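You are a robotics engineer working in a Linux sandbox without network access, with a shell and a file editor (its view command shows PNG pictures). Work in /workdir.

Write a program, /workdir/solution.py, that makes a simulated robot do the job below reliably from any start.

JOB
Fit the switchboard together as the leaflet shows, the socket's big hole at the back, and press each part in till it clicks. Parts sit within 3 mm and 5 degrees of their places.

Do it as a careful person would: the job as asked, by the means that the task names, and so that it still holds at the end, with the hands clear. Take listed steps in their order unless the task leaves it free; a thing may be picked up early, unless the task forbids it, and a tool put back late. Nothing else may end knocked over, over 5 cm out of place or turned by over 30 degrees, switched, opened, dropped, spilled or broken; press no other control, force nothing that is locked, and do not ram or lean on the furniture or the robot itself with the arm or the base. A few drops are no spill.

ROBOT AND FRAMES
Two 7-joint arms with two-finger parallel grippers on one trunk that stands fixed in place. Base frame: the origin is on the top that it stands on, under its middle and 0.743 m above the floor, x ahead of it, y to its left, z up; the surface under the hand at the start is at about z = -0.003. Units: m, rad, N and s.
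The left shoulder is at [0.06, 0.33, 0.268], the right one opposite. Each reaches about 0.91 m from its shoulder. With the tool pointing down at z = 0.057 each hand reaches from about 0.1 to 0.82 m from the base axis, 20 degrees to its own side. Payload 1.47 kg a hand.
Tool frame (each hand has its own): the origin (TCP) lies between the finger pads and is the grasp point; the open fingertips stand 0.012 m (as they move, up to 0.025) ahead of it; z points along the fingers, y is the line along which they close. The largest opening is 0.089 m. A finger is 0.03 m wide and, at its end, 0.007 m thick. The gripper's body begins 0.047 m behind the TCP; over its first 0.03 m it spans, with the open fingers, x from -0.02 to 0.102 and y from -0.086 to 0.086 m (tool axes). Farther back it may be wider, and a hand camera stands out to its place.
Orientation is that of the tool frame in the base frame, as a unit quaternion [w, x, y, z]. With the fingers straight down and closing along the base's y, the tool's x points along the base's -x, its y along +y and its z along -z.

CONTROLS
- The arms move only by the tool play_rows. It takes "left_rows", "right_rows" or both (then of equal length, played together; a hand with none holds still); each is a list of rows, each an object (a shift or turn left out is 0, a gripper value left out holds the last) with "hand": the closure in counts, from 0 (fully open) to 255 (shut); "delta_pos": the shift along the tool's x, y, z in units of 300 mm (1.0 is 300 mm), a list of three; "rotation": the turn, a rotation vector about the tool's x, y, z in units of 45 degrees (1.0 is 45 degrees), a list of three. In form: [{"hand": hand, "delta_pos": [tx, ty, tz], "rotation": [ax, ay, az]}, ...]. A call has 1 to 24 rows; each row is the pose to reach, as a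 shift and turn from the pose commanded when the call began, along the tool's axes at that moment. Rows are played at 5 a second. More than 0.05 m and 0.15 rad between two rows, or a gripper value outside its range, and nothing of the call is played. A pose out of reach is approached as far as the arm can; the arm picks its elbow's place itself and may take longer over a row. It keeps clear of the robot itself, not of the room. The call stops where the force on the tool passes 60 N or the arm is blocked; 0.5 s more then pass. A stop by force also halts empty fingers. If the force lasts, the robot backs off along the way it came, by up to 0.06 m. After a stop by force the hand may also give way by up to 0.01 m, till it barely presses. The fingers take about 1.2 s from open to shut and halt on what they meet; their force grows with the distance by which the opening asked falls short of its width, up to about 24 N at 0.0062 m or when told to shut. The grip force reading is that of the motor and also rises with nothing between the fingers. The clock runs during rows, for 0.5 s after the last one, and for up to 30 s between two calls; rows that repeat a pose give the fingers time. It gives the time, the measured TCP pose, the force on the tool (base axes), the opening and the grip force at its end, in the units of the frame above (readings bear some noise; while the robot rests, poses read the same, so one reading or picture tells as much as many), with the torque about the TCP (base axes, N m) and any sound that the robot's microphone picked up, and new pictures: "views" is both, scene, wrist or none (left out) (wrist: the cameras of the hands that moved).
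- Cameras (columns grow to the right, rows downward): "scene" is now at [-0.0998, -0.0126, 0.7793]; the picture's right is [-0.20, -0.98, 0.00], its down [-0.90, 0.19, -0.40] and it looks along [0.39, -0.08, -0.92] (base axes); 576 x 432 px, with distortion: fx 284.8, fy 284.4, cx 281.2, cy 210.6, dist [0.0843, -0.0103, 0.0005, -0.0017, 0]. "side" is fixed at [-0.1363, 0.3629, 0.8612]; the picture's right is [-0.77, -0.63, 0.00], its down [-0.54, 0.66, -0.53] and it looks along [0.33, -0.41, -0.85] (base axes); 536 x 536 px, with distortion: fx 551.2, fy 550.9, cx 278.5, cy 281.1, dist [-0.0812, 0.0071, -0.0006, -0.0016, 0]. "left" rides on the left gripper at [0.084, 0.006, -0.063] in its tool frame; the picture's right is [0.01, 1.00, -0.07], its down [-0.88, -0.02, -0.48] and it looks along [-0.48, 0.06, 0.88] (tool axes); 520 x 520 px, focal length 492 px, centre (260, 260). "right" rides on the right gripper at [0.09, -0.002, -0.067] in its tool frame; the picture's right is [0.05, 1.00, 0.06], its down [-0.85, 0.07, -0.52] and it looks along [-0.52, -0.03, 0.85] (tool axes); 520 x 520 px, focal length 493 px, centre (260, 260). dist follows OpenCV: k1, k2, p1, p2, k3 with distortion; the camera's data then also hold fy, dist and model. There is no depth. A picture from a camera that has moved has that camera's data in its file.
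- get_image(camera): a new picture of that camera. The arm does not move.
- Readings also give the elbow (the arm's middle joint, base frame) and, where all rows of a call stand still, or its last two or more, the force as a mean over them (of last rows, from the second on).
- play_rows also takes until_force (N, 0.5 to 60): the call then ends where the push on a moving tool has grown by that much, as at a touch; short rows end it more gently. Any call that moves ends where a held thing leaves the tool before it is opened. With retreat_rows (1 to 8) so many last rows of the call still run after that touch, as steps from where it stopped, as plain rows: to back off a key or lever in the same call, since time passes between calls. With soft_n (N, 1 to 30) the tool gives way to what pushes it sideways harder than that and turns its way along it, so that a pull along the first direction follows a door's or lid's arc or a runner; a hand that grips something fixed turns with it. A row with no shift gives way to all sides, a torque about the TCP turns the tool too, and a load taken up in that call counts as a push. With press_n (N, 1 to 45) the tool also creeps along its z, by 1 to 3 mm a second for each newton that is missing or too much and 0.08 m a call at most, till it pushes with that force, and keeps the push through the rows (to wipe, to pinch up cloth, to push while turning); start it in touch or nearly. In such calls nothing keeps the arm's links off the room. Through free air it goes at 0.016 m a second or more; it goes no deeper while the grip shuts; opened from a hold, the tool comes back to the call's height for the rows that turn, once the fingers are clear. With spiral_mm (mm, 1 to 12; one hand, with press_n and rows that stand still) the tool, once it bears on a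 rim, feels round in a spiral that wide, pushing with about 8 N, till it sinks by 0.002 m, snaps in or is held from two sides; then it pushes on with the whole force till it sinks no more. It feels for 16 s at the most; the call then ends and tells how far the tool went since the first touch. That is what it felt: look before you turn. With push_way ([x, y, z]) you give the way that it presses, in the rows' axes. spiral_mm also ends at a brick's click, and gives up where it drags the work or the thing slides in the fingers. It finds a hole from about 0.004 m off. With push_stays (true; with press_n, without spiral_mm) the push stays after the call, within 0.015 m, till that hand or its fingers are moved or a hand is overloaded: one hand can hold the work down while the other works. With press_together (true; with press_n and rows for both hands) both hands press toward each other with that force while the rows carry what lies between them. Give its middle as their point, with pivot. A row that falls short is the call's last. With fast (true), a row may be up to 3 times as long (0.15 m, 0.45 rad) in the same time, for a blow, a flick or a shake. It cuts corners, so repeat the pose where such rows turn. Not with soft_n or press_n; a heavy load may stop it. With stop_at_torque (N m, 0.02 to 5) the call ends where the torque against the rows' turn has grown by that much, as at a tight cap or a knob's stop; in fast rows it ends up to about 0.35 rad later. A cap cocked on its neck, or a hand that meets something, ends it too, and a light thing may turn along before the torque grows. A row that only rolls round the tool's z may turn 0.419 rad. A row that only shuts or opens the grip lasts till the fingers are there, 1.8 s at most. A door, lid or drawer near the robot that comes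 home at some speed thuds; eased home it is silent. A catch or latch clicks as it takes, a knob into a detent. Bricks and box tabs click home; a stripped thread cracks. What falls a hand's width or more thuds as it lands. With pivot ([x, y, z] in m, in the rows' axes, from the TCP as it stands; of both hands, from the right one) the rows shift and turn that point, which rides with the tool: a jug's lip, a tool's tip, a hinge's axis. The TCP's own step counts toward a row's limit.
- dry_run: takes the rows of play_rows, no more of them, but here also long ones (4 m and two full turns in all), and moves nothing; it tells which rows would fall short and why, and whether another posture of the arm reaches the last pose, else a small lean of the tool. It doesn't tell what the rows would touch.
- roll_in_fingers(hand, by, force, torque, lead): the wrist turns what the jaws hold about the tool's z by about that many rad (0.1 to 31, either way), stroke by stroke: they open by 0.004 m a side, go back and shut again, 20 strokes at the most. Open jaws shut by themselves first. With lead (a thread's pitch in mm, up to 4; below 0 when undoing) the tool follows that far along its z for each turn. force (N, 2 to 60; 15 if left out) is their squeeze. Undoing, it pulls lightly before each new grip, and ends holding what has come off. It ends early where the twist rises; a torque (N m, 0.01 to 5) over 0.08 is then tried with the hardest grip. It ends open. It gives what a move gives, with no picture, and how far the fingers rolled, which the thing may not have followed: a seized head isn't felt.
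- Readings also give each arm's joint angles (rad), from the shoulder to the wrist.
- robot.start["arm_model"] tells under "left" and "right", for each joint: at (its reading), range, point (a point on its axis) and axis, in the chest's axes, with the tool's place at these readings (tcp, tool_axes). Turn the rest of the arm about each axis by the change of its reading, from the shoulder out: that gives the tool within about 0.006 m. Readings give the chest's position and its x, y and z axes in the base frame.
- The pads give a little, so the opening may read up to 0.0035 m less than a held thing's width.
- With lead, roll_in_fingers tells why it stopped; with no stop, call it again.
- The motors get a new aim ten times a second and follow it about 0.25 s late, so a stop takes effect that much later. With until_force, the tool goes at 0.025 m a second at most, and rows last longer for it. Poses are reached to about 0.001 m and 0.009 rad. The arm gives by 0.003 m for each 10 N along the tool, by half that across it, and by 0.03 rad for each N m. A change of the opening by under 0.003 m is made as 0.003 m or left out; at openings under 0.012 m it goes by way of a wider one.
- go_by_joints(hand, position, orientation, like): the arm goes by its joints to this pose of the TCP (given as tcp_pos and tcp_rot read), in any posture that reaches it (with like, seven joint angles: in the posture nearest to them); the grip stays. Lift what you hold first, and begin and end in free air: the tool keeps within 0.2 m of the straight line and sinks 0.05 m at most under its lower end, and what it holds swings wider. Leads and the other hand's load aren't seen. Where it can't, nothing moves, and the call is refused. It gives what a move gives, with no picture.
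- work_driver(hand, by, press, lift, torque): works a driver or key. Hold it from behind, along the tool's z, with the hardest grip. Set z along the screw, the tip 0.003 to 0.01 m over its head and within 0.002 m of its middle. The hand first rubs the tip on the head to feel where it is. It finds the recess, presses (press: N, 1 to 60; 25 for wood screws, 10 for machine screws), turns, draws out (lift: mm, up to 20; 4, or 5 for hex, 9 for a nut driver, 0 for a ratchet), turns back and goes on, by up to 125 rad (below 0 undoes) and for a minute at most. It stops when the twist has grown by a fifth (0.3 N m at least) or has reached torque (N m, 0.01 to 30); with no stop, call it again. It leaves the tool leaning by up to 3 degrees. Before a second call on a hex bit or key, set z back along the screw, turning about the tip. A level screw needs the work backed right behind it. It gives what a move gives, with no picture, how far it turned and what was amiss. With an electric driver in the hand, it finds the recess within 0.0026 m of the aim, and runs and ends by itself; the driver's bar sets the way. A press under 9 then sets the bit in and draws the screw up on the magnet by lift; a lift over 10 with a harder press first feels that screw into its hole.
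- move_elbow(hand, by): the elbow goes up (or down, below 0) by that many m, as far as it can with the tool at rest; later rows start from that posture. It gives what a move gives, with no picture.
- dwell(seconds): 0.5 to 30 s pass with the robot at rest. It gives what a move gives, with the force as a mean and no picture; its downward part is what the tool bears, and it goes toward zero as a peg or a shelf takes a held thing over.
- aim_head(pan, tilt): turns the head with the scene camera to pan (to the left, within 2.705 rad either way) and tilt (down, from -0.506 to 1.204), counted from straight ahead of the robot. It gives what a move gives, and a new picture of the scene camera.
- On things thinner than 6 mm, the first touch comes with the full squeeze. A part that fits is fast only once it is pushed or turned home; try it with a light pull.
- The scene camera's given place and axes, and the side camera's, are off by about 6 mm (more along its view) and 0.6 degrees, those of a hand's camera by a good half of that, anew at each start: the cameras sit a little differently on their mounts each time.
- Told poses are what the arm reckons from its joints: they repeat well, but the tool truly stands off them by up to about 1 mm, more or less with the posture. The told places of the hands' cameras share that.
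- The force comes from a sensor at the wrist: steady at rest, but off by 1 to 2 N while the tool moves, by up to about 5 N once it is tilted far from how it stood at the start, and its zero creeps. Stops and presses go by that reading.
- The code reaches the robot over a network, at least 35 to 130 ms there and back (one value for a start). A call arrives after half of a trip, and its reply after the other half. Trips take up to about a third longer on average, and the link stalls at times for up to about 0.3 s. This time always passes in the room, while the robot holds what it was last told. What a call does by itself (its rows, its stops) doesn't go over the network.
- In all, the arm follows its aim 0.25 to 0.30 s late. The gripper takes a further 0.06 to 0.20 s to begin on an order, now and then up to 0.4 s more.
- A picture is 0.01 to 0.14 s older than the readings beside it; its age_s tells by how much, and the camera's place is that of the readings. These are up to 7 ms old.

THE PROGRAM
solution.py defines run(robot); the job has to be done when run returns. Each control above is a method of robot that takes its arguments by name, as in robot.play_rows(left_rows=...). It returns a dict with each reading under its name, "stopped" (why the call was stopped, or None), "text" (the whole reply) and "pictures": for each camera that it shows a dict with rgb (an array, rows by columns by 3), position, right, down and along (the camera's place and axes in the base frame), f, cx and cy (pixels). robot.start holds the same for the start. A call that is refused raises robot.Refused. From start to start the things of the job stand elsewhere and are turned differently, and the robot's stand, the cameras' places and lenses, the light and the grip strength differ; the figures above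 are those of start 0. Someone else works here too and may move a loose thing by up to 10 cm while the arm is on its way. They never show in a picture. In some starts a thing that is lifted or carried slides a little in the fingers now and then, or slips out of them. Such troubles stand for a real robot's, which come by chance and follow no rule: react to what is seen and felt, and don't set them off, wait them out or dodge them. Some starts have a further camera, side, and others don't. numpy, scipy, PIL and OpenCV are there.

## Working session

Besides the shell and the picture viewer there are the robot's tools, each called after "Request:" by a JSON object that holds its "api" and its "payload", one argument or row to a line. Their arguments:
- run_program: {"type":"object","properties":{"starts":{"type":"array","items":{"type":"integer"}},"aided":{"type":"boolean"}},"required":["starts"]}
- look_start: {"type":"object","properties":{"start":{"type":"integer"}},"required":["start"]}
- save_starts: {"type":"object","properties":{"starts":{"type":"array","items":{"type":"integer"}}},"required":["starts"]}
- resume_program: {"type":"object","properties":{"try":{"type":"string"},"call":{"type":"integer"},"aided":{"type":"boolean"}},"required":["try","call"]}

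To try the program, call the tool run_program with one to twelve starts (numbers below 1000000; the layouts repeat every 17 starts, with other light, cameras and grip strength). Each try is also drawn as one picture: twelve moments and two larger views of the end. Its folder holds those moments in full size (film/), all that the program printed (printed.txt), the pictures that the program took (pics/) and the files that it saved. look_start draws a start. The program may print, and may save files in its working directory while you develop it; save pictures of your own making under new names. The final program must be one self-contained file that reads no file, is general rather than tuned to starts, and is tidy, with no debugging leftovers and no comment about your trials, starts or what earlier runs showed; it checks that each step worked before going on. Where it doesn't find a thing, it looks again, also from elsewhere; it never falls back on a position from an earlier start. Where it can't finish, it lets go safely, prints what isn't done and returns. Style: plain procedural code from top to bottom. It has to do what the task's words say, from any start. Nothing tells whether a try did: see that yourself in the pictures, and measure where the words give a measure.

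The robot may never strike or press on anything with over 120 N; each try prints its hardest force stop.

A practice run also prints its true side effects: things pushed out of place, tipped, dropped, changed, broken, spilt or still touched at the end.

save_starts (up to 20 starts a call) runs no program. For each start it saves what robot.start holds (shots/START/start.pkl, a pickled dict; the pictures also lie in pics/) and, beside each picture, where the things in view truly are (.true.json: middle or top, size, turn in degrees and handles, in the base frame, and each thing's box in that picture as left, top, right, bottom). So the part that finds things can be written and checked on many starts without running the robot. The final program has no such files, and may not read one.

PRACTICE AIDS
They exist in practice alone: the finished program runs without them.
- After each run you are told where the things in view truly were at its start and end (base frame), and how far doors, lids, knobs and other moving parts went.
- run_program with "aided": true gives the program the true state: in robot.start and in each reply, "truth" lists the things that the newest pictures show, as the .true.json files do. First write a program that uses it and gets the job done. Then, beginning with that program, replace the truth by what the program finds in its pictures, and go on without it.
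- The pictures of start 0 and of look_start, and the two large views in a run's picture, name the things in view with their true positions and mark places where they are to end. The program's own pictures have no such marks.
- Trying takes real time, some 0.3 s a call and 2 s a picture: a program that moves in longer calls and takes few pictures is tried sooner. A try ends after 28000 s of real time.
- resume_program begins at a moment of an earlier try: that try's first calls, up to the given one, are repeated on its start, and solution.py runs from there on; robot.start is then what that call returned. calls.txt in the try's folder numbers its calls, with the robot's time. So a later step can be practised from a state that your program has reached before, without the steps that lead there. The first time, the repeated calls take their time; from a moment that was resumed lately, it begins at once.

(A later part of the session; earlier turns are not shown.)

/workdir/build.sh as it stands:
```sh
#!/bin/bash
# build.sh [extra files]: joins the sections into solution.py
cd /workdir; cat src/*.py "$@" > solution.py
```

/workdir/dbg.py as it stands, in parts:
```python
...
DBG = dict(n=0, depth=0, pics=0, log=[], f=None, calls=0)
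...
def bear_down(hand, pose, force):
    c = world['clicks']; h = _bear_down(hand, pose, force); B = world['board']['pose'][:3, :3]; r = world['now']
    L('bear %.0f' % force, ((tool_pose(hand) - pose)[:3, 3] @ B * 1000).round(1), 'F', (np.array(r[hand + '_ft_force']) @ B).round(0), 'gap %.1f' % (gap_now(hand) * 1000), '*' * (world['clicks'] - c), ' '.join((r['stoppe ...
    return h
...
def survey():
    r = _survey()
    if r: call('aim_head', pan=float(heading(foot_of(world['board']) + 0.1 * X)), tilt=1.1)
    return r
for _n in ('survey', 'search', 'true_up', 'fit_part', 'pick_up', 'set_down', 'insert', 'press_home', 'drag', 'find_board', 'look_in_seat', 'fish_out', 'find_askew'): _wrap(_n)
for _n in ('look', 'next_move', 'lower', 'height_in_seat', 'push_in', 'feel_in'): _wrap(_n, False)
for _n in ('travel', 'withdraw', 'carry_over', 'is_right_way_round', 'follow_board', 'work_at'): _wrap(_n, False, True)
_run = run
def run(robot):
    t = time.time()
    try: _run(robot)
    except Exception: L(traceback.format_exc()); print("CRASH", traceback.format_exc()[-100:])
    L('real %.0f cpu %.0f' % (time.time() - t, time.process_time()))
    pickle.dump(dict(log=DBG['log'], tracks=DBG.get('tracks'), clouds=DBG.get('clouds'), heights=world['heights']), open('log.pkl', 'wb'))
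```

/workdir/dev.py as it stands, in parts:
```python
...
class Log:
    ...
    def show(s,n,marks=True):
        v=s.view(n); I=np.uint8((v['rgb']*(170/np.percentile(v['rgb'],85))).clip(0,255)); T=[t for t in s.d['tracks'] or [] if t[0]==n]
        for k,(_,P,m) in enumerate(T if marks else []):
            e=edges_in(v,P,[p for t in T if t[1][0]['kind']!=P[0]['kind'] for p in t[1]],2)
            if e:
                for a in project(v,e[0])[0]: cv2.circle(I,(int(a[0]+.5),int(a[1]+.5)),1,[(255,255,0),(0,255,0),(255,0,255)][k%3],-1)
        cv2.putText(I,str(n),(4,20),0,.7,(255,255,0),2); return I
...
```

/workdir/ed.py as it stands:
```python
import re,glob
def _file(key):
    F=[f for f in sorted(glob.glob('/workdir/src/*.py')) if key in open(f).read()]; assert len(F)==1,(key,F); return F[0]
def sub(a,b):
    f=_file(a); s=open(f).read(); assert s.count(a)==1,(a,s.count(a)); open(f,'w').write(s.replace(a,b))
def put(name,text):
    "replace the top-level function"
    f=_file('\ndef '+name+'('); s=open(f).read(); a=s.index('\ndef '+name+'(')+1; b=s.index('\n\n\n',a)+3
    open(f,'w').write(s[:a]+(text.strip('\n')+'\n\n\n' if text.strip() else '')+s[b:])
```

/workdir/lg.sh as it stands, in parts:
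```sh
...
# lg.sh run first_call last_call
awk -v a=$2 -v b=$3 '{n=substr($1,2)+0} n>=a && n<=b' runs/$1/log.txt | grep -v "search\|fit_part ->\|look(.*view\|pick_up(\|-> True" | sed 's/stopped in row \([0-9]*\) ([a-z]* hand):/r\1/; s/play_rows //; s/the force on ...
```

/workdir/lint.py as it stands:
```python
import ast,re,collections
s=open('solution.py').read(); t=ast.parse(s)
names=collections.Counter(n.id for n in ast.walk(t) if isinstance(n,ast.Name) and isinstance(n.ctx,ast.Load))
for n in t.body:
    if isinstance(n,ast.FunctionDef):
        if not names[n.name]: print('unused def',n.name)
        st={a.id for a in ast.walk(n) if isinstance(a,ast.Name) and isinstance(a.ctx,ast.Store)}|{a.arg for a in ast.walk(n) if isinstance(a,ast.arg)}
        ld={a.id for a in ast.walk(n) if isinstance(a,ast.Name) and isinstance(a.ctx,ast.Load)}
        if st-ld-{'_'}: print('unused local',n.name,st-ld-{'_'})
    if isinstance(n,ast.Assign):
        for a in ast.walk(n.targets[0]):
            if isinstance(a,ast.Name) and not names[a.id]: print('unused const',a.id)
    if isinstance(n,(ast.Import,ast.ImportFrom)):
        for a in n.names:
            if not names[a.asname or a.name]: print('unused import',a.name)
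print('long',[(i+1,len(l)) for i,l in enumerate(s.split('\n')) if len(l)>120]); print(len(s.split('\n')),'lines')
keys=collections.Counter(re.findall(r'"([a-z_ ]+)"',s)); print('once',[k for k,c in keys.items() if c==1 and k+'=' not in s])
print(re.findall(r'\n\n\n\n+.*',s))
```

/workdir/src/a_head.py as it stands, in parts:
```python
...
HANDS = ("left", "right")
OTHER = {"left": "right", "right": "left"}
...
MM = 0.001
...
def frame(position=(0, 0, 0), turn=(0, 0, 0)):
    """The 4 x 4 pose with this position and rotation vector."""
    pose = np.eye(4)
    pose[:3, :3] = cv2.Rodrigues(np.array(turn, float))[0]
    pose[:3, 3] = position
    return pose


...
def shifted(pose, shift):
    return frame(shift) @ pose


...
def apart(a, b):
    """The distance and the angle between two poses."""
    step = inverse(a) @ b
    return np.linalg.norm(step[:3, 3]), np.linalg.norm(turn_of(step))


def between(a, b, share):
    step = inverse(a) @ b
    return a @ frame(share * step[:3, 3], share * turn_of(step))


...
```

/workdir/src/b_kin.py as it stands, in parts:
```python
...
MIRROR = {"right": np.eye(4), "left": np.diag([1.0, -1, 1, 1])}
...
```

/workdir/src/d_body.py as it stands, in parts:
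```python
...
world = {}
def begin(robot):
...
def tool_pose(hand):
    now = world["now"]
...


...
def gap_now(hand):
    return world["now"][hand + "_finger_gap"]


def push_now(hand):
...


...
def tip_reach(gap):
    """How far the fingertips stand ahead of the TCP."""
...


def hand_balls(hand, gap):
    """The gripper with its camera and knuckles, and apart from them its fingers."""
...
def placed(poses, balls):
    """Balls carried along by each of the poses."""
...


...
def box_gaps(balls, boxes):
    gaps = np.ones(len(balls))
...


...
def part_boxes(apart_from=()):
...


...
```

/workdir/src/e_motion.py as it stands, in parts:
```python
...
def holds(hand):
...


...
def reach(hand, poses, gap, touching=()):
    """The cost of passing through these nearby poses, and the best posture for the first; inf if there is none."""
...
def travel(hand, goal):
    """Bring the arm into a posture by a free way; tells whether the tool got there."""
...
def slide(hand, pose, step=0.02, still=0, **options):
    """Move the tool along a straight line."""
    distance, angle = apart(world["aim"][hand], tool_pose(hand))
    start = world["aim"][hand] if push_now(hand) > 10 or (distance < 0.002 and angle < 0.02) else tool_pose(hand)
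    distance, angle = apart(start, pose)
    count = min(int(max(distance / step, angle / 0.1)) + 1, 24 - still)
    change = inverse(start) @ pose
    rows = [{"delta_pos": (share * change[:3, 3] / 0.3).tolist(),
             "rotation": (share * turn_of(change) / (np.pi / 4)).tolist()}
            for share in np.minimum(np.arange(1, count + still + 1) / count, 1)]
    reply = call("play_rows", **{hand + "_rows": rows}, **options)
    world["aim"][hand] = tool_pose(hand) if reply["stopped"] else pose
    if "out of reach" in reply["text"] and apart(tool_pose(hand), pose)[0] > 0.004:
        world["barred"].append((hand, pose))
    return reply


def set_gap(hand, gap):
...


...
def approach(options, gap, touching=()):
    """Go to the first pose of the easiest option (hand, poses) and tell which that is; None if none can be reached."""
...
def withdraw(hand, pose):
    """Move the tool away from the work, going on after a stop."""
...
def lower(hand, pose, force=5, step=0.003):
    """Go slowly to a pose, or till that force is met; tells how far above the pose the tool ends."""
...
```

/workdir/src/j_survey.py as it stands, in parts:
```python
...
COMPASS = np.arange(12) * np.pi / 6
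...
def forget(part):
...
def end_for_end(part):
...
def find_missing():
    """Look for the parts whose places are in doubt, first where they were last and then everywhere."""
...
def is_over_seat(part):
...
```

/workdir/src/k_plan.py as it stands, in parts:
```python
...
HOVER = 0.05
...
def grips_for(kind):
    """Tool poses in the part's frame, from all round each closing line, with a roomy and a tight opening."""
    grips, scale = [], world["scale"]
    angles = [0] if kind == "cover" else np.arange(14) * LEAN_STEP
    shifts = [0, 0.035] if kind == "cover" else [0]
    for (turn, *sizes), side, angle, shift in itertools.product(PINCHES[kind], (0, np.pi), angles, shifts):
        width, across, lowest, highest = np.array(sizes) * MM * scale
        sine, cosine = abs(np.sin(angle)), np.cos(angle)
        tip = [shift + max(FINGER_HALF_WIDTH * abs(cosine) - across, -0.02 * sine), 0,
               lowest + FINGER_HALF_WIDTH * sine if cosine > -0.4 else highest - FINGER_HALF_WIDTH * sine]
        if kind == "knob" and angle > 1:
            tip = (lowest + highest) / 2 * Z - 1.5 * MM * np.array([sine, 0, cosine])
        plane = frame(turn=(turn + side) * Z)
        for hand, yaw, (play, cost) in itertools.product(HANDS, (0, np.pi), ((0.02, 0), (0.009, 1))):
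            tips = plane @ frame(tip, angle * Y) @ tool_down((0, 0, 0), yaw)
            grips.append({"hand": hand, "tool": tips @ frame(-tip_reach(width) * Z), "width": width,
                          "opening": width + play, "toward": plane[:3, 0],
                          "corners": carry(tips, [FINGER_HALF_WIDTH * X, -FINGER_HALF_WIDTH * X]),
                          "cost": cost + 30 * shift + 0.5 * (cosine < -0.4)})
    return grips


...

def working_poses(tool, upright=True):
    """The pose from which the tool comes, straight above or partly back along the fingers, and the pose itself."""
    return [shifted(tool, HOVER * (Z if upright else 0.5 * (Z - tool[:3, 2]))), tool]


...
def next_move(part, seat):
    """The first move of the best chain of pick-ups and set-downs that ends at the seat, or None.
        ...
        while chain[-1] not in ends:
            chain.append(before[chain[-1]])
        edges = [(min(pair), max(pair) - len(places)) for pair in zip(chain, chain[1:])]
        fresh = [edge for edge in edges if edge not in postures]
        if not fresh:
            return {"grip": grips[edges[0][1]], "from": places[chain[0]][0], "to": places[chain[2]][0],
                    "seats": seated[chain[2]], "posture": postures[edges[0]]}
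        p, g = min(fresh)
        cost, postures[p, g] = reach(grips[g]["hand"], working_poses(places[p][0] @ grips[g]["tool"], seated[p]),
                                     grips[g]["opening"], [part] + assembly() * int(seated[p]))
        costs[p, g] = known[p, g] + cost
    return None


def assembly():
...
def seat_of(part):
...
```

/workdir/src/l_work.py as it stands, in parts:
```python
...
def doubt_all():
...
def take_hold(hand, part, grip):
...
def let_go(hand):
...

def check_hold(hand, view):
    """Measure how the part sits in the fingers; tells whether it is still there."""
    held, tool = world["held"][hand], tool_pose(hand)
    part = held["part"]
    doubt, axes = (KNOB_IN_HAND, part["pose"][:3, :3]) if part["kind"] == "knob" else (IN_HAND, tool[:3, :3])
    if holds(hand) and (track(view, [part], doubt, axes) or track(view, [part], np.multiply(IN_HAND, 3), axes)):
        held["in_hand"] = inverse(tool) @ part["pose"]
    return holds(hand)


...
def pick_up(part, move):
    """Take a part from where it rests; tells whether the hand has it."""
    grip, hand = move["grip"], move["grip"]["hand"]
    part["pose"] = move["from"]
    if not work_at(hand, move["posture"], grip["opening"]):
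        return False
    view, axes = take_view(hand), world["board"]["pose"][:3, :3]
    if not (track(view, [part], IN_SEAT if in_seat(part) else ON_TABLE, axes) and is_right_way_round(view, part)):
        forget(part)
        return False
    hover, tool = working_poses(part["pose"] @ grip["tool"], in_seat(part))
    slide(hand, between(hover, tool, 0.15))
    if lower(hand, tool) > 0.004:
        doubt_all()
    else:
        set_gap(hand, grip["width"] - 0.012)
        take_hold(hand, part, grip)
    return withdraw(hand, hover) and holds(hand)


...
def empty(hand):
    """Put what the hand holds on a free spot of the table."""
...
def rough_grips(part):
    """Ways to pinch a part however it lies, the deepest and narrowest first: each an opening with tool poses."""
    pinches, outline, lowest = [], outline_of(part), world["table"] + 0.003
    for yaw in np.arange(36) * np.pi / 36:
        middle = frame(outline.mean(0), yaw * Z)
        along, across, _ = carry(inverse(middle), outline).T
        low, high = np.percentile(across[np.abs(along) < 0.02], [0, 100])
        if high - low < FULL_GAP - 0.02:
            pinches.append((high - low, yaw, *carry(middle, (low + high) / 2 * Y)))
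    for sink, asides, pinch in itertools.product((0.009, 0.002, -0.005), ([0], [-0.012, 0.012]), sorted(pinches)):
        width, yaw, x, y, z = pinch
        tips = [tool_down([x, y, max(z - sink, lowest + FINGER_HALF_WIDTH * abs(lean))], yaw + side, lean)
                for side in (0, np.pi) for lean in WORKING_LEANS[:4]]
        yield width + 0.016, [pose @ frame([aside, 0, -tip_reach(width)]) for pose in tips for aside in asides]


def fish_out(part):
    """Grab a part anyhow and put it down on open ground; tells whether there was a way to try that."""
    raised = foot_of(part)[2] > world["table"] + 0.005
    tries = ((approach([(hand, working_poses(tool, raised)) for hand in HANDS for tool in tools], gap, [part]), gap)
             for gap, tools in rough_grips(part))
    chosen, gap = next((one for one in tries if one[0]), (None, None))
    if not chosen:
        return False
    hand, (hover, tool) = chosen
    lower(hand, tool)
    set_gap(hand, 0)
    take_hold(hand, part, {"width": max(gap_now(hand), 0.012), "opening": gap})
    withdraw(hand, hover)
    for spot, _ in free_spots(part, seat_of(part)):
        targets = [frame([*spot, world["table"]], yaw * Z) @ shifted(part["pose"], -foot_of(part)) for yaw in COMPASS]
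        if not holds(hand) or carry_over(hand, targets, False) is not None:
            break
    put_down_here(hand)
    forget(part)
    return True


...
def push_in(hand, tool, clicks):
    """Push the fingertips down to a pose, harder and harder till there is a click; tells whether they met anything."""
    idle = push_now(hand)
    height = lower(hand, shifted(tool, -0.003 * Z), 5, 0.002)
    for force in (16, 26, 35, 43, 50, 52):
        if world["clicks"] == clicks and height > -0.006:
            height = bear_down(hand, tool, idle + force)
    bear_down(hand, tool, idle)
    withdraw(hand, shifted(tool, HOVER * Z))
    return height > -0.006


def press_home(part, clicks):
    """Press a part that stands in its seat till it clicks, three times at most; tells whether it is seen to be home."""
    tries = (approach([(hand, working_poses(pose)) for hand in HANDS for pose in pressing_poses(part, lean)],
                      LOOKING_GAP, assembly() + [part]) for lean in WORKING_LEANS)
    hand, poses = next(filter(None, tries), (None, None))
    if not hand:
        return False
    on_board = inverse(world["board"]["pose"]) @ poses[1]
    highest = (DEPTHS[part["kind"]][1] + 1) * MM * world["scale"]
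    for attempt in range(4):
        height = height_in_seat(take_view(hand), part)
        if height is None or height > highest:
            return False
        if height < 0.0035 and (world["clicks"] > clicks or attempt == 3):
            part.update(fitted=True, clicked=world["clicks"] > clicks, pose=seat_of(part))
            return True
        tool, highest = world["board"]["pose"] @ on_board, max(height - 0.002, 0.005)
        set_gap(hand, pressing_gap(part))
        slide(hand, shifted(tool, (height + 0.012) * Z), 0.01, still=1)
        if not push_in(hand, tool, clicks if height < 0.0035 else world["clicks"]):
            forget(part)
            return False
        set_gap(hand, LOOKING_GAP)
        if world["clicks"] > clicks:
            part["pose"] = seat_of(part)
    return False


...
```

```bash
cd /workdir && export OMP_NUM_THREADS=1 && cat > e11.py <<'EOF'
from ed import *
sub('shifts = [0, 0.035] if kind == "cover" else [0]','shifts = [0, 0.035, 0.055, 0.075] if kind == "cover" else [0]')
sub('''def working_poses(tool, upright=True):''','''def takes_only(part, tool, width):
    """Whether the fingers can shut on a part without catching any other."""
    fingers = placed(tool[None], hand_balls("left", width - 0.004)[1])
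    return is_over_seat(part) or box_gaps(fingers, part_boxes([part]))[0] > 0


def working_poses(tool, upright=True):''')
sub('''        cost, postures[p, g] = reach(grips[g]["hand"], working_poses(places[p][0] @ grips[g]["tool"], seated[p]),
                                     grips[g]["opening"], [part] + assembly() * int(seated[p]))
        costs[p, g] = known[p, g] + cost
''','''        tool, touching = places[p][0] @ grips[g]["tool"], [part] + assembly() * int(seated[p])
        cost, postures[p, g] = reach(grips[g]["hand"], working_poses(tool, seated[p]), grips[g]["opening"], touching)
        costs[p, g] = known[p, g] + cost if p >= len(starts) or takes_only(part, tool, grips[g]["width"]) else np.inf
''')
sub('''        yield width + 0.016, [pose @ frame([aside, 0, -tip_reach(width)]) for pose in tips for aside in asides]
''','''        tools = [pose @ frame([aside, 0, -tip_reach(width)]) for pose in tips for aside in asides]
        yield width + 0.016, [tool for tool in tools if takes_only(part, tool, width)]
''')
sub('''def check_hold(hand, view):''','''def lift(hand, hover, idle):
    """Lift what the hand has taken, unless its weight tells that the board comes along; tells whether it is held."""
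    tool = world["aim"][hand]
    slide(hand, between(tool, hover, 0.3), 0.012, still=2)
    if push_now(hand) < idle - 2:
        world["barred"].append((hand, tool))
        slide(hand, tool, 0.004)
        let_go(hand)
    return withdraw(hand, hover) and holds(hand)


def check_hold(hand, view):''')
sub('''    slide(hand, between(hover, tool, 0.15))
    if lower(hand, tool) > 0.004:
        doubt_all()
    else:
        set_gap(hand, grip["width"] - 0.012)
        take_hold(hand, part, grip)
    return withdraw(hand, hover) and holds(hand)
''','''    idle = push_now(hand)
    slide(hand, between(hover, tool, 0.15))
    if lower(hand, tool) > 0.004:
        doubt_all()
        withdraw(hand, hover)
        return False
    set_gap(hand, grip["width"] - 0.012)
    take_hold(hand, part, grip)
    return lift(hand, hover, idle)
''')
sub('''    hand, (hover, tool) = chosen
    lower(hand, tool)
    set_gap(hand, 0)
    take_hold(hand, part, {"width": max(gap_now(hand), 0.012), "opening": gap})
    withdraw(hand, hover)
''','''    hand, (hover, tool) = chosen
    idle = push_now(hand)
    lower(hand, tool)
    set_gap(hand, 0)
    take_hold(hand, part, {"width": max(gap_now(hand), 0.012), "opening": gap})
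    lift(hand, hover, idle)
''')
put('push_in','''
def push_in(hand, tool, seen, clicks):
    """Push the fingertips down to a pose, harder and harder till there is a click.

    Tells whether they met a part, and not much higher than it was seen to stand."""
    slide(hand, shifted(tool, (seen + 0.012) * Z), 0.01, still=1)
    idle = push_now(hand)
    height = first = lower(hand, shifted(tool, -0.003 * Z), 5, 0.002) - 0.003
    for force in (16, 26, 35, 43, 50, 52):
        if world["clicks"] == clicks and first < seen + 0.005 and height > -0.006:
            height = bear_down(hand, tool, idle + force)
    bear_down(hand, tool, idle)
    withdraw(hand, shifted(tool, HOVER * Z))
    return first < seen + 0.005 and height > -0.006
''')
sub('''        slide(hand, shifted(tool, (height + 0.012) * Z), 0.01, still=1)
        if not push_in(hand, tool, clicks if''','''        if not push_in(hand, tool, height, clicks if''')
sub('''def run(robot):
    begin(robot)
    if survey():
        all(fit_part(part) for part in world["parts"][1:])
''','''def hand_over(giver):
    """Pass the cover to the other hand, which takes it from its other face."""
    taker, held = OTHER[giver], world["held"][giver]
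    part, opening = held["part"], held["grip"]["width"] + 0.02
    facing = frame([0.36, 0, 0.42], MIRROR[taker][1, 1] * np.pi / 2 * X)
    if not (approach([(giver, [facing @ frame(turn=roll * Z)]) for roll in COMPASS], opening) and holds(giver)):
        return
    options = []
    for grip in grips_for("cover"):
        tool = end_for_end(part) @ grip["tool"] @ frame(2 * MM * Z)
        if grip["hand"] == taker and apart(tool, tool_pose(giver))[0] > 0.075:
            options.append((*reach(taker, [tool @ frame(-0.08 * Z), tool], opening), tool, grip))
    cost, posture, tool, grip = min(options, key=lambda one: one[0])
    set_gap(taker, opening)
    if cost < np.inf and travel(taker, posture) and not slide(taker, tool, 0.004, until_force=5)["stopped"]:
        set_gap(taker, grip["width"] - 0.012)
        world["held"][giver], part["pose"] = None, end_for_end(part)
        take_hold(taker, part, grip)
        set_gap(giver, opening)
        withdraw(giver, tool_pose(giver) @ frame(-0.1 * Z))


def turn_over(part):
    """Lift the cover off the board again and put it down on its other face."""
    part["fitted"] = False
    move = next_move(part, seat_of(part))
    if move and pick_up(part, move):
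        hand_over(move["grip"]["hand"])
    for hand in HANDS:
        empty(hand)


def fit_all():
    """Fit the parts in the leaflet's order. A cover that won't click may be upside down, which doesn't show."""
    for part in world["parts"][1:]:
        for turns_left in (2, 1, 0):
            if not fit_part(part):
                return
            if part["clicked"] or part["kind"] != "cover" or not turns_left:
                break
            turn_over(part)


def run(robot):
    begin(robot)
    if survey():
        fit_all()
''')
EOF
python e11.py && sed -i "s/'fish_out', 'find_askew'): _wrap/'fish_out', 'find_askew', 'turn_over', 'hand_over'): _wrap/; s/'follow_board', 'work_at'): _wrap/'follow_board', 'work_at', 'lift'): _wrap/" dbg.py && cat > exp12.py <<'EOF'

_fit_part = fit_part
def fit_part(part):
    if part['kind'] == 'cover' and not DBG.get('flipped'):
        DBG['flipped'] = True
        forget(part); find_missing(); turn_over(part)
    return _fit_part(part)
EOF
./build.sh dbg.py exp12.py && python lint.py | tail -5; python t8.py 2>&1 | cut -c1-170; python t64.py | grep -v inf
```

```text
unused import os
long [(2118, 121), (2124, 174), (2127, 130), (2139, 130), (2150, 312), (2151, 122), (2159, 160), (2167, 141), (2169, 246), (2174, 222), (2177, 255), (2180, 167), (2185, 246), (2192, 201), (2194, 127), (2201, 138)]
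2209 lines
once ['copper', 'steel', 'brown', 'paper', '_tcp_pos', '_tcp_rot', 'down', 'along', '_joint angles', '_finger_gap', '_ft_force', 'nearest', 'heard', 'snap', 'click', 'go_by_joints', 'passed its limit', 'delta_pos', 'rotation', 'out of reach', 'text', 'cx', 'cy', 'dist', 'constant', 'dwell', 'get_image', 'aim_head']
[]
0 soc l1 0/0 | swi r1 -28/55 | swi r2 14/14 | pil r1 -28/55 | dim r1 -28/55 | cov r1 0/0 | kno r1 0/0
1 soc r1 -28/-28 | swi r2 0/0 | swi r1 -28/55 | pil r2 0/0 | dim r1 -28/55 | cov r1 0/0 | kno l1 14/14
2 soc l1 0/0 | swi l1 -28/55 | swi r1 -28/55 | pil l1 55/-28 | dim r1 55/-28 | cov l1 0/0 | kno l1 0/0
3 soc r1 0/0 | swi r2 0/0 | swi r1 55/-28 | pil l2 -28/55 | dim l1 55/-28 | cov r1 0/0 | kno l1 -28/-28
4 soc r1 14/14 | swi r1 55/-28 | swi l2 0/0 | pil r2 0/0 | dim r2 0/0 | cov r1 0/0 | kno l1 0/0
5 soc r1 0/0 | swi r2 0/0 | swi l1 -28/55 | pil r2 0/0 | dim l1 55/-28 | cov r1 0/0 | kno l1 -14/-14
6 soc l1 -14/-14 | swi l1 55/-28 | swi r1 55/-28 | pil r1 -28/55 | dim r1 -28/55 | cov r1 0/0 | kno l1 0/0
7 soc r1 0/0 | swi r2 41/41 | swi r1 55/-28 | pil l1 -28/55 | dim r2 0/0 | cov r1 0/0 | kno r1 0/0
8 soc l1 28/28 | swi r2 -28/55 P0.35 | swi l2 -28/-28 P0.65 | pil l2 -28/55 | dim r2 0/0 | cov l1 0/0 P0.65 | kno l1 0/0
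9 soc r1 -28/-28 | swi r1 -28/55 | swi r1 55/-28 | pil l1 -28/55 | dim r1 55/-28 | cov r1 0/0 | kno r1 0/0
10 soc l1 -14/-14 | swi r2 -14/-14 | swi l1 55/-28 | pil r2 28/28 | dim r1 55/-28 | cov r1 0/0 | kno r1 0/0
11 soc l1 0/0 | swi r2 14/14 | swi r2 0/0 | pil r1 55/-28 | dim r1 55/-28 | cov r1 0/0 | kno l1 0/0
12 soc r1 0/0 | swi l1 -28/55 | swi l1 -28/55 | pil l1 55/-28 | dim l2 -28/55 | cov r1 0/0 | kno r1 0/0
13 soc l1 0/0 | swi r2 -14/-14 | swi l1 55/-28 | pil l1 55/-28 | dim l1 55/-28 | cov l1 0/0 | kno l1 0/0
14 soc l1 0/0 | swi r2 0/0 | swi l1 55/-28 | pil l1 55/-28 | dim l1 55/-28 | cov r1 0/0 | kno l1 0/0
15 soc r1 0/0 | swi r1 55/-28 | swi r2 0/0 | pil r1 -28/55 | dim r1 55/-28 | cov r1 0/0 | kno r1 0/0
16 soc r1 -14/-14 | swi NONE | swi r1 55/-28 | pil r1 -28/55 | dim r1 55/-28 | cov r1 0/0 | kno r1 0/0
board [ 0.1484 -0.0254 -0.0078] -105.28372961142047 cover None
left [ 0.134 -0.078  0.048] -105 66 [[25, 64, 99, 65], [16, 44, 99, 65]] 0.15925961121467525
left [ 0.134 -0.078  0.048] 75 66 [[25, 64, 99, 65], [16, 44, 99, 65]] 0.21484238615812282
right [ 0.134 -0.078  0.048] -105 66 [[25, 64, 99, 63], [16, 44, 99, 62]] 0.6399703130987282
right [ 0.134 -0.078  0.048] 75 66 [[25, 64, 99, 63], [16, 44, 99, 62]] 0.27560838425891643
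left [ 0.129 -0.098  0.048] -105 66 [[40, 73, 99, 59], [35, 54, 99, 60]] 0.04256347467542911
left [ 0.129 -0.098  0.048] 75 66 [[40, 73, 99, 65], [35, 54, 99, 65]] 0.12822676073755768
right [ 0.129 -0.098  0.048] -105 66 [[40, 73, 99, 59], [35, 54, 99, 59]] 0.780618721121785
right [ 0.129 -0.098  0.048] 75 66 [[40, 73, 99, 61], [35, 54, 99, 62]] 0.37077922391829543
left [0.163 0.028 0.048] 75 66 [[27, 77, 99, 65], [10, 59, 99, 65]] 0.40090418727362453
left [0.163 0.028 0.048] -105 66 [[27, 77, 99, 65], [10, 59, 99, 65]] 0.3419645132643122
right [0.163 0.028 0.048] 75 66 [[27, 77, 99, 62], [10, 59, 99, 65]] 0.332290475768631
right [0.163 0.028 0.048] -105 66 [[27, 77, 99, 62], [10, 59, 99, 65]] 1.2649208235825211
left [0.168 0.047 0.048] 75 66 [[40, 88, 99, 65], [29, 72, 99, 65]] 0.10162780587614349
left [0.168 0.047 0.048] -105 66 [[40, 88, 99, 65], [29, 72, 99, 65]] 0.04625104964170461
right [0.168 0.047 0.048] 75 66 [[40, 88, 99, 65], [29, 72, 99, 65]] 0.04709118093507794
right [0.168 0.047 0.048] -105 66 [[40, 88, 99, 65], [29, 72, 99, 65]] 0.942742208935435
left [0.163 0.028 0.048] 75 66 [[27, 77, 99, 65], [10, 59, 99, 65]] 0.40090418727362453
left [0.163 0.028 0.048] -105 66 [[27, 77, 99, 65], [10, 59, 99, 65]] 0.3419645132643126
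right [0.163 0.028 0.048] 75 66 [[27, 77, 99, 62], [10, 59, 99, 65]] 0.332290475768631
right [0.163 0.028 0.048] -105 66 [[27, 77, 99, 62], [10, 59, 99, 65]] 1.2649208235825216
left [0.168 0.047 0.048] 75 66 [[40, 88, 99, 65], [29, 72, 99, 65]] 0.1016278058761435
left [0.168 0.047 0.048] -105 66 [[40, 88, 99, 65], [29, 72, 99, 65]] 0.04625104964170465
right [0.168 0.047 0.048] 75 66 [[40, 88, 99, 65], [29, 72, 99, 65]] 0.04709118093507798
right [0.168 0.047 0.048] -105 66 [[40, 88, 99, 65], [29, 72, 99, 65]] 0.9427422089354346
left [ 0.134 -0.078  0.048] -105 66 [[25, 64, 99, 65], [16, 44, 99, 65]] 0.15925961121467525
left [ 0.134 -0.078  0.048] 75 66 [[25, 64, 99, 65], [16, 44, 99, 65]] 0.21484238615812315
right [ 0.134 -0.078  0.048] -105 66 [[25, 64, 99, 63], [16, 44, 99, 62]] 0.6399703130987292
right [ 0.134 -0.078  0.048] 75 66 [[25, 64, 99, 63], [16, 44, 99, 62]] 0.27560838425891687
left [ 0.129 -0.098  0.048] -105 66 [[40, 73, 99, 59], [35, 54, 99, 60]] 0.04256347467542911
left [ 0.129 -0.098  0.048] 75 66 [[40, 73, 99, 65], [35, 54, 99, 65]] 0.1282267607375577
right [ 0.129 -0.098  0.048] -105 66 [[40, 73, 99, 59], [35, 54, 99, 59]] 0.7806187211217854
right [ 0.129 -0.098  0.048] 75 66 [[40, 73, 99, 61], [35, 54, 99, 62]] 0.37077922391829743
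```

Request:
{"api": "run_program", "payload": {
  "starts": [110,111,200,201]
}}

```text
start 110: the program ran to its end; ended at 1371 s after 721 calls; force stops 1, the hardest at 61 N; side effects: none; picture: runs/037_start110/film.png
truly, at the start (base frame, m): switchboard back middle [0.15, -0.031, 0.008], turned -105.0 degrees; socket module middle [0.031, -0.094, 0.007], turned 30.0 degrees; switch module middle [0.237, 0.111, 0.003], turned -93.0 degrees; switch module middle [0.116, -0.218, 0.003], turned -8.0 degrees; pilot light module middle [0.321, 0.204, 0.003], turned -94.0 degrees; dimmer module middle [0.15, 0.21, 0.003], turned -6.0 degrees; cover plate middle [0.329, -0.102, -0.004], turned -87.0 degrees; dimmer knob middle [0.185, -0.258, -0.001], turned 148.0 degrees; switchboard leaflet middle [0.493, -0.072, 0.121], turned -88.0 degrees; green ledger middle [0.342, 0.465, 0.065], turned 104.0 degrees; black ledger middle [0.303, -0.445, 0.065], turned 42.0 degrees
truly, at the end (base frame, m): switchboard back middle [0.157, -0.04, 0.008], turned -104.0 degrees; socket module middle [0.168, 0.007, 0.019], turned -104.0 degrees; switch module middle [0.159, -0.029, 0.02], turned -104.0 degrees; switch module middle [0.154, -0.052, 0.02], turned -103.0 degrees; pilot light module middle [0.148, -0.076, 0.02], turned -104.0 degrees; dimmer module middle [0.142, -0.099, 0.024], turned -104.0 degrees; cover plate middle [0.157, -0.04, 0.029], turned -104.0 degrees; dimmer knob middle [0.142, -0.099, 0.043], turned 14.0 degrees
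The switchboard is fitted together.

start 111: the program ran to its end; ended at 1192 s after 615 calls; force stops 1, the hardest at 60 N; side effects: none; picture: runs/037_start111/film.png
truly, at the start (base frame, m): switchboard back middle [0.401, -0.335, 0.01], turned 98.0 degrees; socket module middle [0.141, -0.444, 0.009], turned 144.0 degrees; switch module middle [0.277, -0.377, 0.005], turned 19.0 degrees; switch module middle [0.423, -0.615, 0.005], turned -166.0 degrees; pilot light module middle [0.15, -0.129, 0.005], turned 33.0 degrees; dimmer module middle [0.4, -0.122, 0.005], turned 49.0 degrees; cover plate middle [0.498, -0.297, -0.002], turned -91.0 degrees; dimmer knob middle [0.379, -0.528, 0.001], turned 89.0 degrees; green ledger middle [0.484, 0.211, 0.102], turned -133.0 degrees; switchboard leaflet middle [0.663, -0.211, 0.126], turned -95.0 degrees; black ledger middle [0.577, -0.775, 0.102], turned -106.0 degrees
truly, at the end (base frame, m): switchboard back middle [0.4, -0.332, 0.01], turned 100.0 degrees; socket module middle [0.409, -0.382, 0.022], turned 99.0 degrees; switch module middle [0.398, -0.32, 0.023], turned 100.0 degrees; switch module middle [0.402, -0.345, 0.023], turned 99.0 degrees; pilot light module middle [0.394, -0.295, 0.023], turned 100.0 degrees; dimmer module middle [0.389, -0.27, 0.027], turned 100.0 degrees; cover plate middle [0.401, -0.331, 0.032], turned 100.0 degrees; dimmer knob middle [0.379, -0.528, 0.001], turned 89.0 degrees
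Not fitted: cover, knob

start 200: the program ran to its end; ended at 881 s after 469 calls; force stops 2, the hardest at 169 N; side effects: none; picture: runs/037_start200/film.png
truly, at the start (base frame, m): switchboard back middle [0.337, 0.533, 0.013], turned 58.0 degrees; socket module middle [0.475, 0.481, 0.012], turned 126.0 degrees; switch module middle [0.207, 0.283, 0.008], turned -32.0 degrees; switch module middle [0.495, 0.616, 0.008], turned 76.0 degrees; pilot light module middle [0.473, 0.385, 0.008], turned 153.0 degrees; dimmer module middle [0.375, 0.405, 0.009], turned 111.0 degrees; cover plate middle [0.26, 0.574, 0.002], turned 50.0 degrees; dimmer knob middle [0.507, 0.775, 0.005], turned 126.0 degrees; switchboard leaflet middle [0.136, 0.682, 0.128], turned 55.0 degrees
truly, at the end (base frame, m): switchboard back middle [0.336, 0.534, 0.013], turned 58.0 degrees; socket module middle [0.312, 0.497, 0.023], turned 58.0 degrees; switch module middle [0.33, 0.525, 0.024], turned 58.0 degrees; switch module middle [0.341, 0.544, 0.024], turned 58.0 degrees; pilot light module middle [0.353, 0.562, 0.024], turned 57.0 degrees; dimmer module middle [0.365, 0.58, 0.027], turned 58.0 degrees; cover plate middle [0.336, 0.534, 0.032], turned -122.0 degrees; dimmer knob middle [0.365, 0.58, 0.044], turned 171.0 degrees
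The switchboard is fitted together.

start 201: the program ran to its end; ended at 1117 s after 573 calls; force stops 0; side effects: none; picture: runs/037_start201/film.png
truly, at the start (base frame, m): switchboard back middle [0.162, -0.071, 0.012], turned -79.0 degrees; socket module middle [0.273, -0.283, 0.011], turned -115.0 degrees; switch module middle [0.308, -0.1, 0.007], turned 140.0 degrees; switch module middle [0.281, -0.166, 0.007], turned -78.0 degrees; pilot light module middle [0.187, 0.086, 0.007], turned -9.0 degrees; dimmer module middle [0.237, 0.286, 0.008], turned 134.0 degrees; cover plate middle [0.326, 0.04, 0.001], turned -90.0 degrees; dimmer knob middle [0.174, -0.202, 0.004], turned -95.0 degrees; switchboard leaflet middle [0.508, 0.023, 0.137], turned -90.0 degrees; black ledger middle [0.379, -0.473, 0.075], turned 37.0 degrees
truly, at the end (base frame, m): switchboard back middle [0.177, -0.05, 0.012], turned -79.0 degrees; socket module middle [0.169, -0.007, 0.022], turned -79.0 degrees; switch module middle [0.175, -0.039, 0.023], turned -79.0 degrees; switch module middle [0.179, -0.06, 0.023], turned -79.0 degrees; pilot light module middle [0.184, -0.082, 0.023], turned -79.0 degrees; dimmer module middle [0.188, -0.103, 0.026], turned -79.0 degrees; cover plate middle [0.177, -0.049, 0.031], turned -79.0 degrees; dimmer knob middle [0.174, -0.202, 0.004], turned -95.0 degrees
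Not fitted: cover, knob
```

```bash
cd /workdir && for s in 200 111; do echo == $s; awk '/turn_over\(cover/{f=1} f' runs/037_start$s/log.txt | grep -v "search\|look(.*view\|-> True\|bear [0-9]\|track v[0-9]* board\|find_board\|look_in\|pick_up(" | sed 's/stopped in row \([0-9]*\) ([a-z]* hand):/r\1/; s/play_rows //; s/the force on the to*/F/; s/  */ /g; s/until_force/uf/' | cut -c1-130 | head -62; done; grep "its limit" runs/037_start200/log.txt | cut -c1-200
```

```text
== 200
[294 559] turn_over(cover)
[294 559] next_move(cover, [0.3384 0.5363 0.0277]) -> None
[294 559] turn_over -> None
[294 559] fit_part(cover)
[297 562] adopt cov:[0.26 0.575]/0.82/0
[297 562] next_move(cover, [0.3384 0.5363 0.0277]) -> None
[297 562] fish_out(cover)
[300 571] lower(left, [0.2589 0.5727 0.0331]) -> -0.0002
[303 576] lift(left, [0.2537 0.5585 0.078 ], -0.2000) -> False
[310 586] adopt cov:[0.283 0.568]/0.81/0
[310 586] next_move(cover, [0.3384 0.5363 0.0277]) -> move(left n1 w52 lean 0/0 to [0.338 0.536])
[316 596] track v46 cover 1 m0.85 mm [-2. 1.3 -0.1] deg [0. 0. 0.1] 
[318 602] lower(left, [0.233 0.5095 0.0218]) -> 0.0001
[321 606] insert(left, [0.3384 0.5363 0.0277])
[324 611] REFUSED go_by_joints it found no way there; nothing moved
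[330 620] track v47 cover 1 m0.92 mm [-1.3 -0.6 5.5] deg [-0.1 3.6 -0. ] 
[332 626] lower(left, [0.38 0.6013 0.0523]) -> 0.0013
[332 626] feel_in(left, [0.38 0.6013 0.0523], cover) -> 0.0013
[334 629] press_home(cover, 5)
[337 632] track v48 cover 1 m0.92 mm [-0.9 0.1 2.8] deg [-0.4 1.6 -0.2] 
[337 632] height_in_seat(view48, cover) -> 0.0052
[337 632] press_home -> False
[341 638] press_home(cover, 5)
[345 647] track v50 cover 1 m0.92 mm [ 0.2 0.1 -0.3] deg [ 1.3 0.1 -0. ] 
[345 647] height_in_seat(view50, cover) -> 0.0058
[345 647] press_home -> False
[345 647] next_move(cover, [0.3385 0.5361 0.0276]) -> move(left n1 w52 lean 3/0 to [0.339 0.536])
[349 656] track v51 cover 1 m0.93 mm [-0.9 0.5 -0.5] deg [ 1. 0.5 -0.1] 
[351 661] lower(left, [0.3391 0.5378 0.0568]) -> 0.0001
[354 665] insert(left, [0.3385 0.5361 0.0276])
[357 667] track v52 cover 1 m0.93 mm [-0.3 0.7 0. ] deg [-0.1 -0.2 0. ] 
[359 674] ! {'uf': 5} r12 F [0.3387, 0.5364, 0.0609] [0.5, 0.2, 0.5] 0.052 
[359 674] lower(left, [0.3379 0.5358 0.0522]) -> 0.0087
[360 678] ! {'press_n': 9, 'spiral_mm': 3} r2 it sank and bears again, or is held from two sides; the commanded pose is now the me
[360 678] feel_in(left, [0.3379 0.5358 0.0522], cover) -> -0.0002
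[362 680] press_home(cover, 5)
[366 684] track v53 cover 1 m0.95 mm [ 1.8 -1.5 0.1] deg [ 0.6 0.1 -0.3] 
[366 684] height_in_seat(view53, cover) -> 0
[366 684] fit_part(knob)
[367 684] REFUSED go_by_joints it found no way there; nothing moved
[372 695] travel(left, [-1.513 -0.313 -0.036 2.676 -0.077 0.279 0.09 ]) -> False
[372 695] work_at(left, [-1.513 -0.313 -0.036 2.676 -0.077 0.279 0.09 ], 0.0888) -> False
[375 698] travel(left, [-1.473 -0.269 0.029 2.568 -0.613 0.515 1.14 ]) -> False
[375 698] work_at(left, [-1.473 -0.269 0.029 2.568 -0.613 0.515 1.14 ], 0.0888) -> False
[381 708] adopt kno:[0.047 0.836]/0.00/90
[381 708] next_move(knob, [0.3639 0.5803 0.0373]) -> None
[381 708] fish_out(knob)
[381 708] fish_out -> False
[381 708] drag(knob)
[381 708] drag -> False
[392 736] travel(left, [-1.456 -0.308 -0.048 2.67 -0.164 0.284 0.21 ]) -> False
[392 736] work_at(left, [-1.456 -0.308 -0.048 2.67 -0.164 0.284 0.21 ], 0.0888) -> False
[395 739] adopt kno:[0.104 0.778]/0.00/90
[395 739] next_move(knob, [0.3645 0.5808 0.0373]) -> move(left n2 w17 lean -7/-7 to [0.47 0.64])
[398 749] ! go_by_joints {} stopped (left hand): Fl passed [0.1111, 0.7853, 0.2258] [1.4, -1.0, -0.2] 0.0364 
[400 754] ! go_by_joints {} stopped (left hand): Fl passed [0.1835, 0.7767, 0.1091] [8.7, -5.1, 3.0] 0.0393 
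[400 754] travel(left, [-1.349 0.136 -0.079 2.371 -0.183 0.581 -1.92 ]) -> False
[400 754] work_at(left, [-1.349 0.136 -0.079 2.371 -0.183 0.581 -1.92 ], 0.0366) -> False
[400 754] pick_up -> False
[410 774] travel(left, [-1.55 -0.564 -0.037 2.811 0.124 0.726 2.52 ]) -> False
[410 774] work_at(left, [-1.55 -0.564 -0.037 2.811 0.124 0.726 2.52 ], 0.0888) -> False
[414 778] adopt kno:None
== 111
[333 644] turn_over(cover)
[333 644] next_move(cover, [ 0.3945 -0.3342 0.0273]) -> move(right n1 w60 lean 0/0 to [ 0.395 -0.334])
[337 649] track v51 cover 1 m0.86 mm [ 0. 0.2 -0.2] deg [0. 0. 0.1] 
[339 654] lower(right, [ 0.4978 -0.2967 0.0162]) -> 0.0002
[342 659] hand_over(right)
[344 660] REFUSED go_by_joints it found no way there; nothing moved
[354 682] hand_over -> None
[354 682] set_down(left, [ 0.35 -0.06 -0.0065], [ 0.35 -0.06 -0.0065], [ 0.35 -0.06 -0.0065])
[359 691] track v52 cover 1 m0.89 mm [ 0.1 0.9 -0.3] deg [-0. -0. 0.1] 
[361 697] ! {'uf': 4} r15 F [0.3123, 0.0056, 0.0145] [0.2, 0.0, 0.3] 0.06 
[361 697] lower(left, [0.3122 0.0056 0.0131], 4) -> 0.0014
[363 700] turn_over -> None
[363 700] fit_part(cover)
[367 704] adopt cov:[ 0.35 -0.06]/0.85/0
[367 704] next_move(cover, [ 0.3945 -0.3342 0.0273]) -> move(right n1 w60 lean 0/0 to [ 0.395 -0.334])
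[375 718] track v54 cover 1 m0.87 mm [ 0.2 0.6 -0.1] deg [ 0. 0. -0.] 
[377 723] lower(right, [ 0.3497 -0.0598 0.0163]) -> 0.0000
[380 728] insert(right, [ 0.3945 -0.3342 0.0273])
[383 733] track v55 cover 1 m0.91 mm [-0.8 -0.3 -0.1] deg [-0.1 -0. -0.1] 
[385 740] lower(right, [ 0.3946 -0.3351 0.0507]) -> 0.0003
[385 740] feel_in(right, [ 0.3946 -0.3351 0.0507], cover) -> 0.0003
[387 743] press_home(cover, 5)
[391 747] track v56 cover 1 m0.95 mm [ 0.1 0.4 -0.5] deg [-0.1 -0.1 0.5] 
[391 747] height_in_seat(view56, cover) -> 0
[394 754] ! {'uf': 5} r8 F [0.3954, -0.3337, 0.0602] [0.9, 1.0, 0.7] 0.0492 
[394 754] lower(right, [ 0.3948 -0.3341 0.0569], 5, 0.0020) -> 0.0033
[397 761] ! {} r1 the held thing left [0.3931, -0.3338, 0.0598] [-2.0, 1.4, 8.8] 0.0497 
[398 762] ! {} r1 the held thing left [0.3941, -0.3336, 0.0614] [0.8, 0.9, -0.3] 0.0492 
[401 772] ! {} r11 the held thing lef [0.3927, -0.3338, 0.0602] [-1.6, 1.4, 5.2] 0.0488 
[401 772] bear -0 [0.7 2. 0.3] F [2. 1. 5.] gap 48.8 the held thing left the tool; the commanded pose is now
[405 776] track v57 cover 1 m0.96 mm [-0.6 -0.8 0. ] deg [ 0.2 -0.1 -0.2] 
[405 776] height_in_seat(view57, cover) -> 0
[408 784] ! {'uf': 5} r8 F [0.3957, -0.3336, 0.0602] [0.0, 0.9, 0.9] 0.0492 
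[408 784] lower(right, [ 0.3946 -0.3342 0.057 ], 5, 0.0020) -> 0.0032
[412 792] ! {} r2 the held thing left [0.394, -0.3341, 0.0608] [0.0, 1.6, 6.2] 0.0444 
[412 792] bear -0 [0.2 0.6 0.8] F [ 2. -0. 6.] gap 44.4 the held thing left the tool; the commanded pose is now
[413 794] push_in(right, [ 0.3946 -0.3342 0.06 ], 0, 5) -> False
[413 794] press_home -> False
[417 798] press_home(cover, 5)
[421 807] track v59 cover 1 m0.96 mm [-0.3 0. 0.1] deg [ 0.2 -0.2 0.1] 
[421 807] height_in_seat(view59, cover) -> 0
[424 816] ! {'uf': 5} r8 F [0.3954, -0.335, 0.0602] [0.4, 1.0, 0.4] 0.0497 
[424 816] lower(right, [ 0.3948 -0.3344 0.0572], 5, 0.0020) -> 0.0030
[431 833] ! {} r18 the held thing lef [0.3994, -0.3335, 0.0602] [-0.9, 0.8, 3.4] 0.0497 
[431 833] bear -0 [ 0.2 -4.7 -0. ] F [1. 1. 3.] gap 49.7 the held thing left the tool; the commanded pose is now
[435 837] track v60 cover 1 m0.96 mm [ 0.1 -0.5 0.1] deg [ 0.2 -0.1 -0.2] 
[435 837] height_in_seat(view60, cover) -> 0
[438 844] ! {'uf': 5} r8 F [0.3944, -0.3338, 0.0603] [0.1, 1.0, 0.6] 0.0492 
[438 844] lower(right, [ 0.3937 -0.3343 0.057 ], 5, 0.0020) -> 0.0033
[445 862] ! {} r14 the held thing lef [0.3982, -0.3335, 0.0609] [1.0, 0.6, 0.4] 0.0488 
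[445 862] bear -0 [ 0. -4.5 0.9] F [ 0. -1. 0.] gap 48.8 the held thing left the tool; the commanded pose is now
[449 865] track v61 cover 1 m0.96 mm [-0.3 -0.5 -0.1] deg [ 0.2 -0.1 0.2] 
[449 865] height_in_seat(view61, cover) -> 0
[452 873] ! {'uf': 5} r8 F [0.3929, -0.3344, 0.0601] [0.0, 0.9, 0.2] 0.0488 
[452 873] lower(right, [ 0.3927 -0.3343 0.0571], 5, 0.0020) -> 0.0030
[454 877] ! {} r3 the held thing left [0.3893, -0.3346, 0.0603] [-0.5, 0.7, 1.6] 0.0497 
[458 887] ! {} r3 the held thing left [0.3796, -0.3346, 0.0435] [-2.6, 1.3, 6.6] 0.0531 
[458 887] bear -0 [ 1.9 13. -16.6] F [2. 2. 7.] gap 53.1 the held thing left the tool; the commanded pose is now
[459 889] push_in(right, [ 0.3927 -0.3343 0.0601], 0, 5) -> False
[459 889] press_home -> False
[463 894] adopt cov:None
[466 897] adopt cov:None
```

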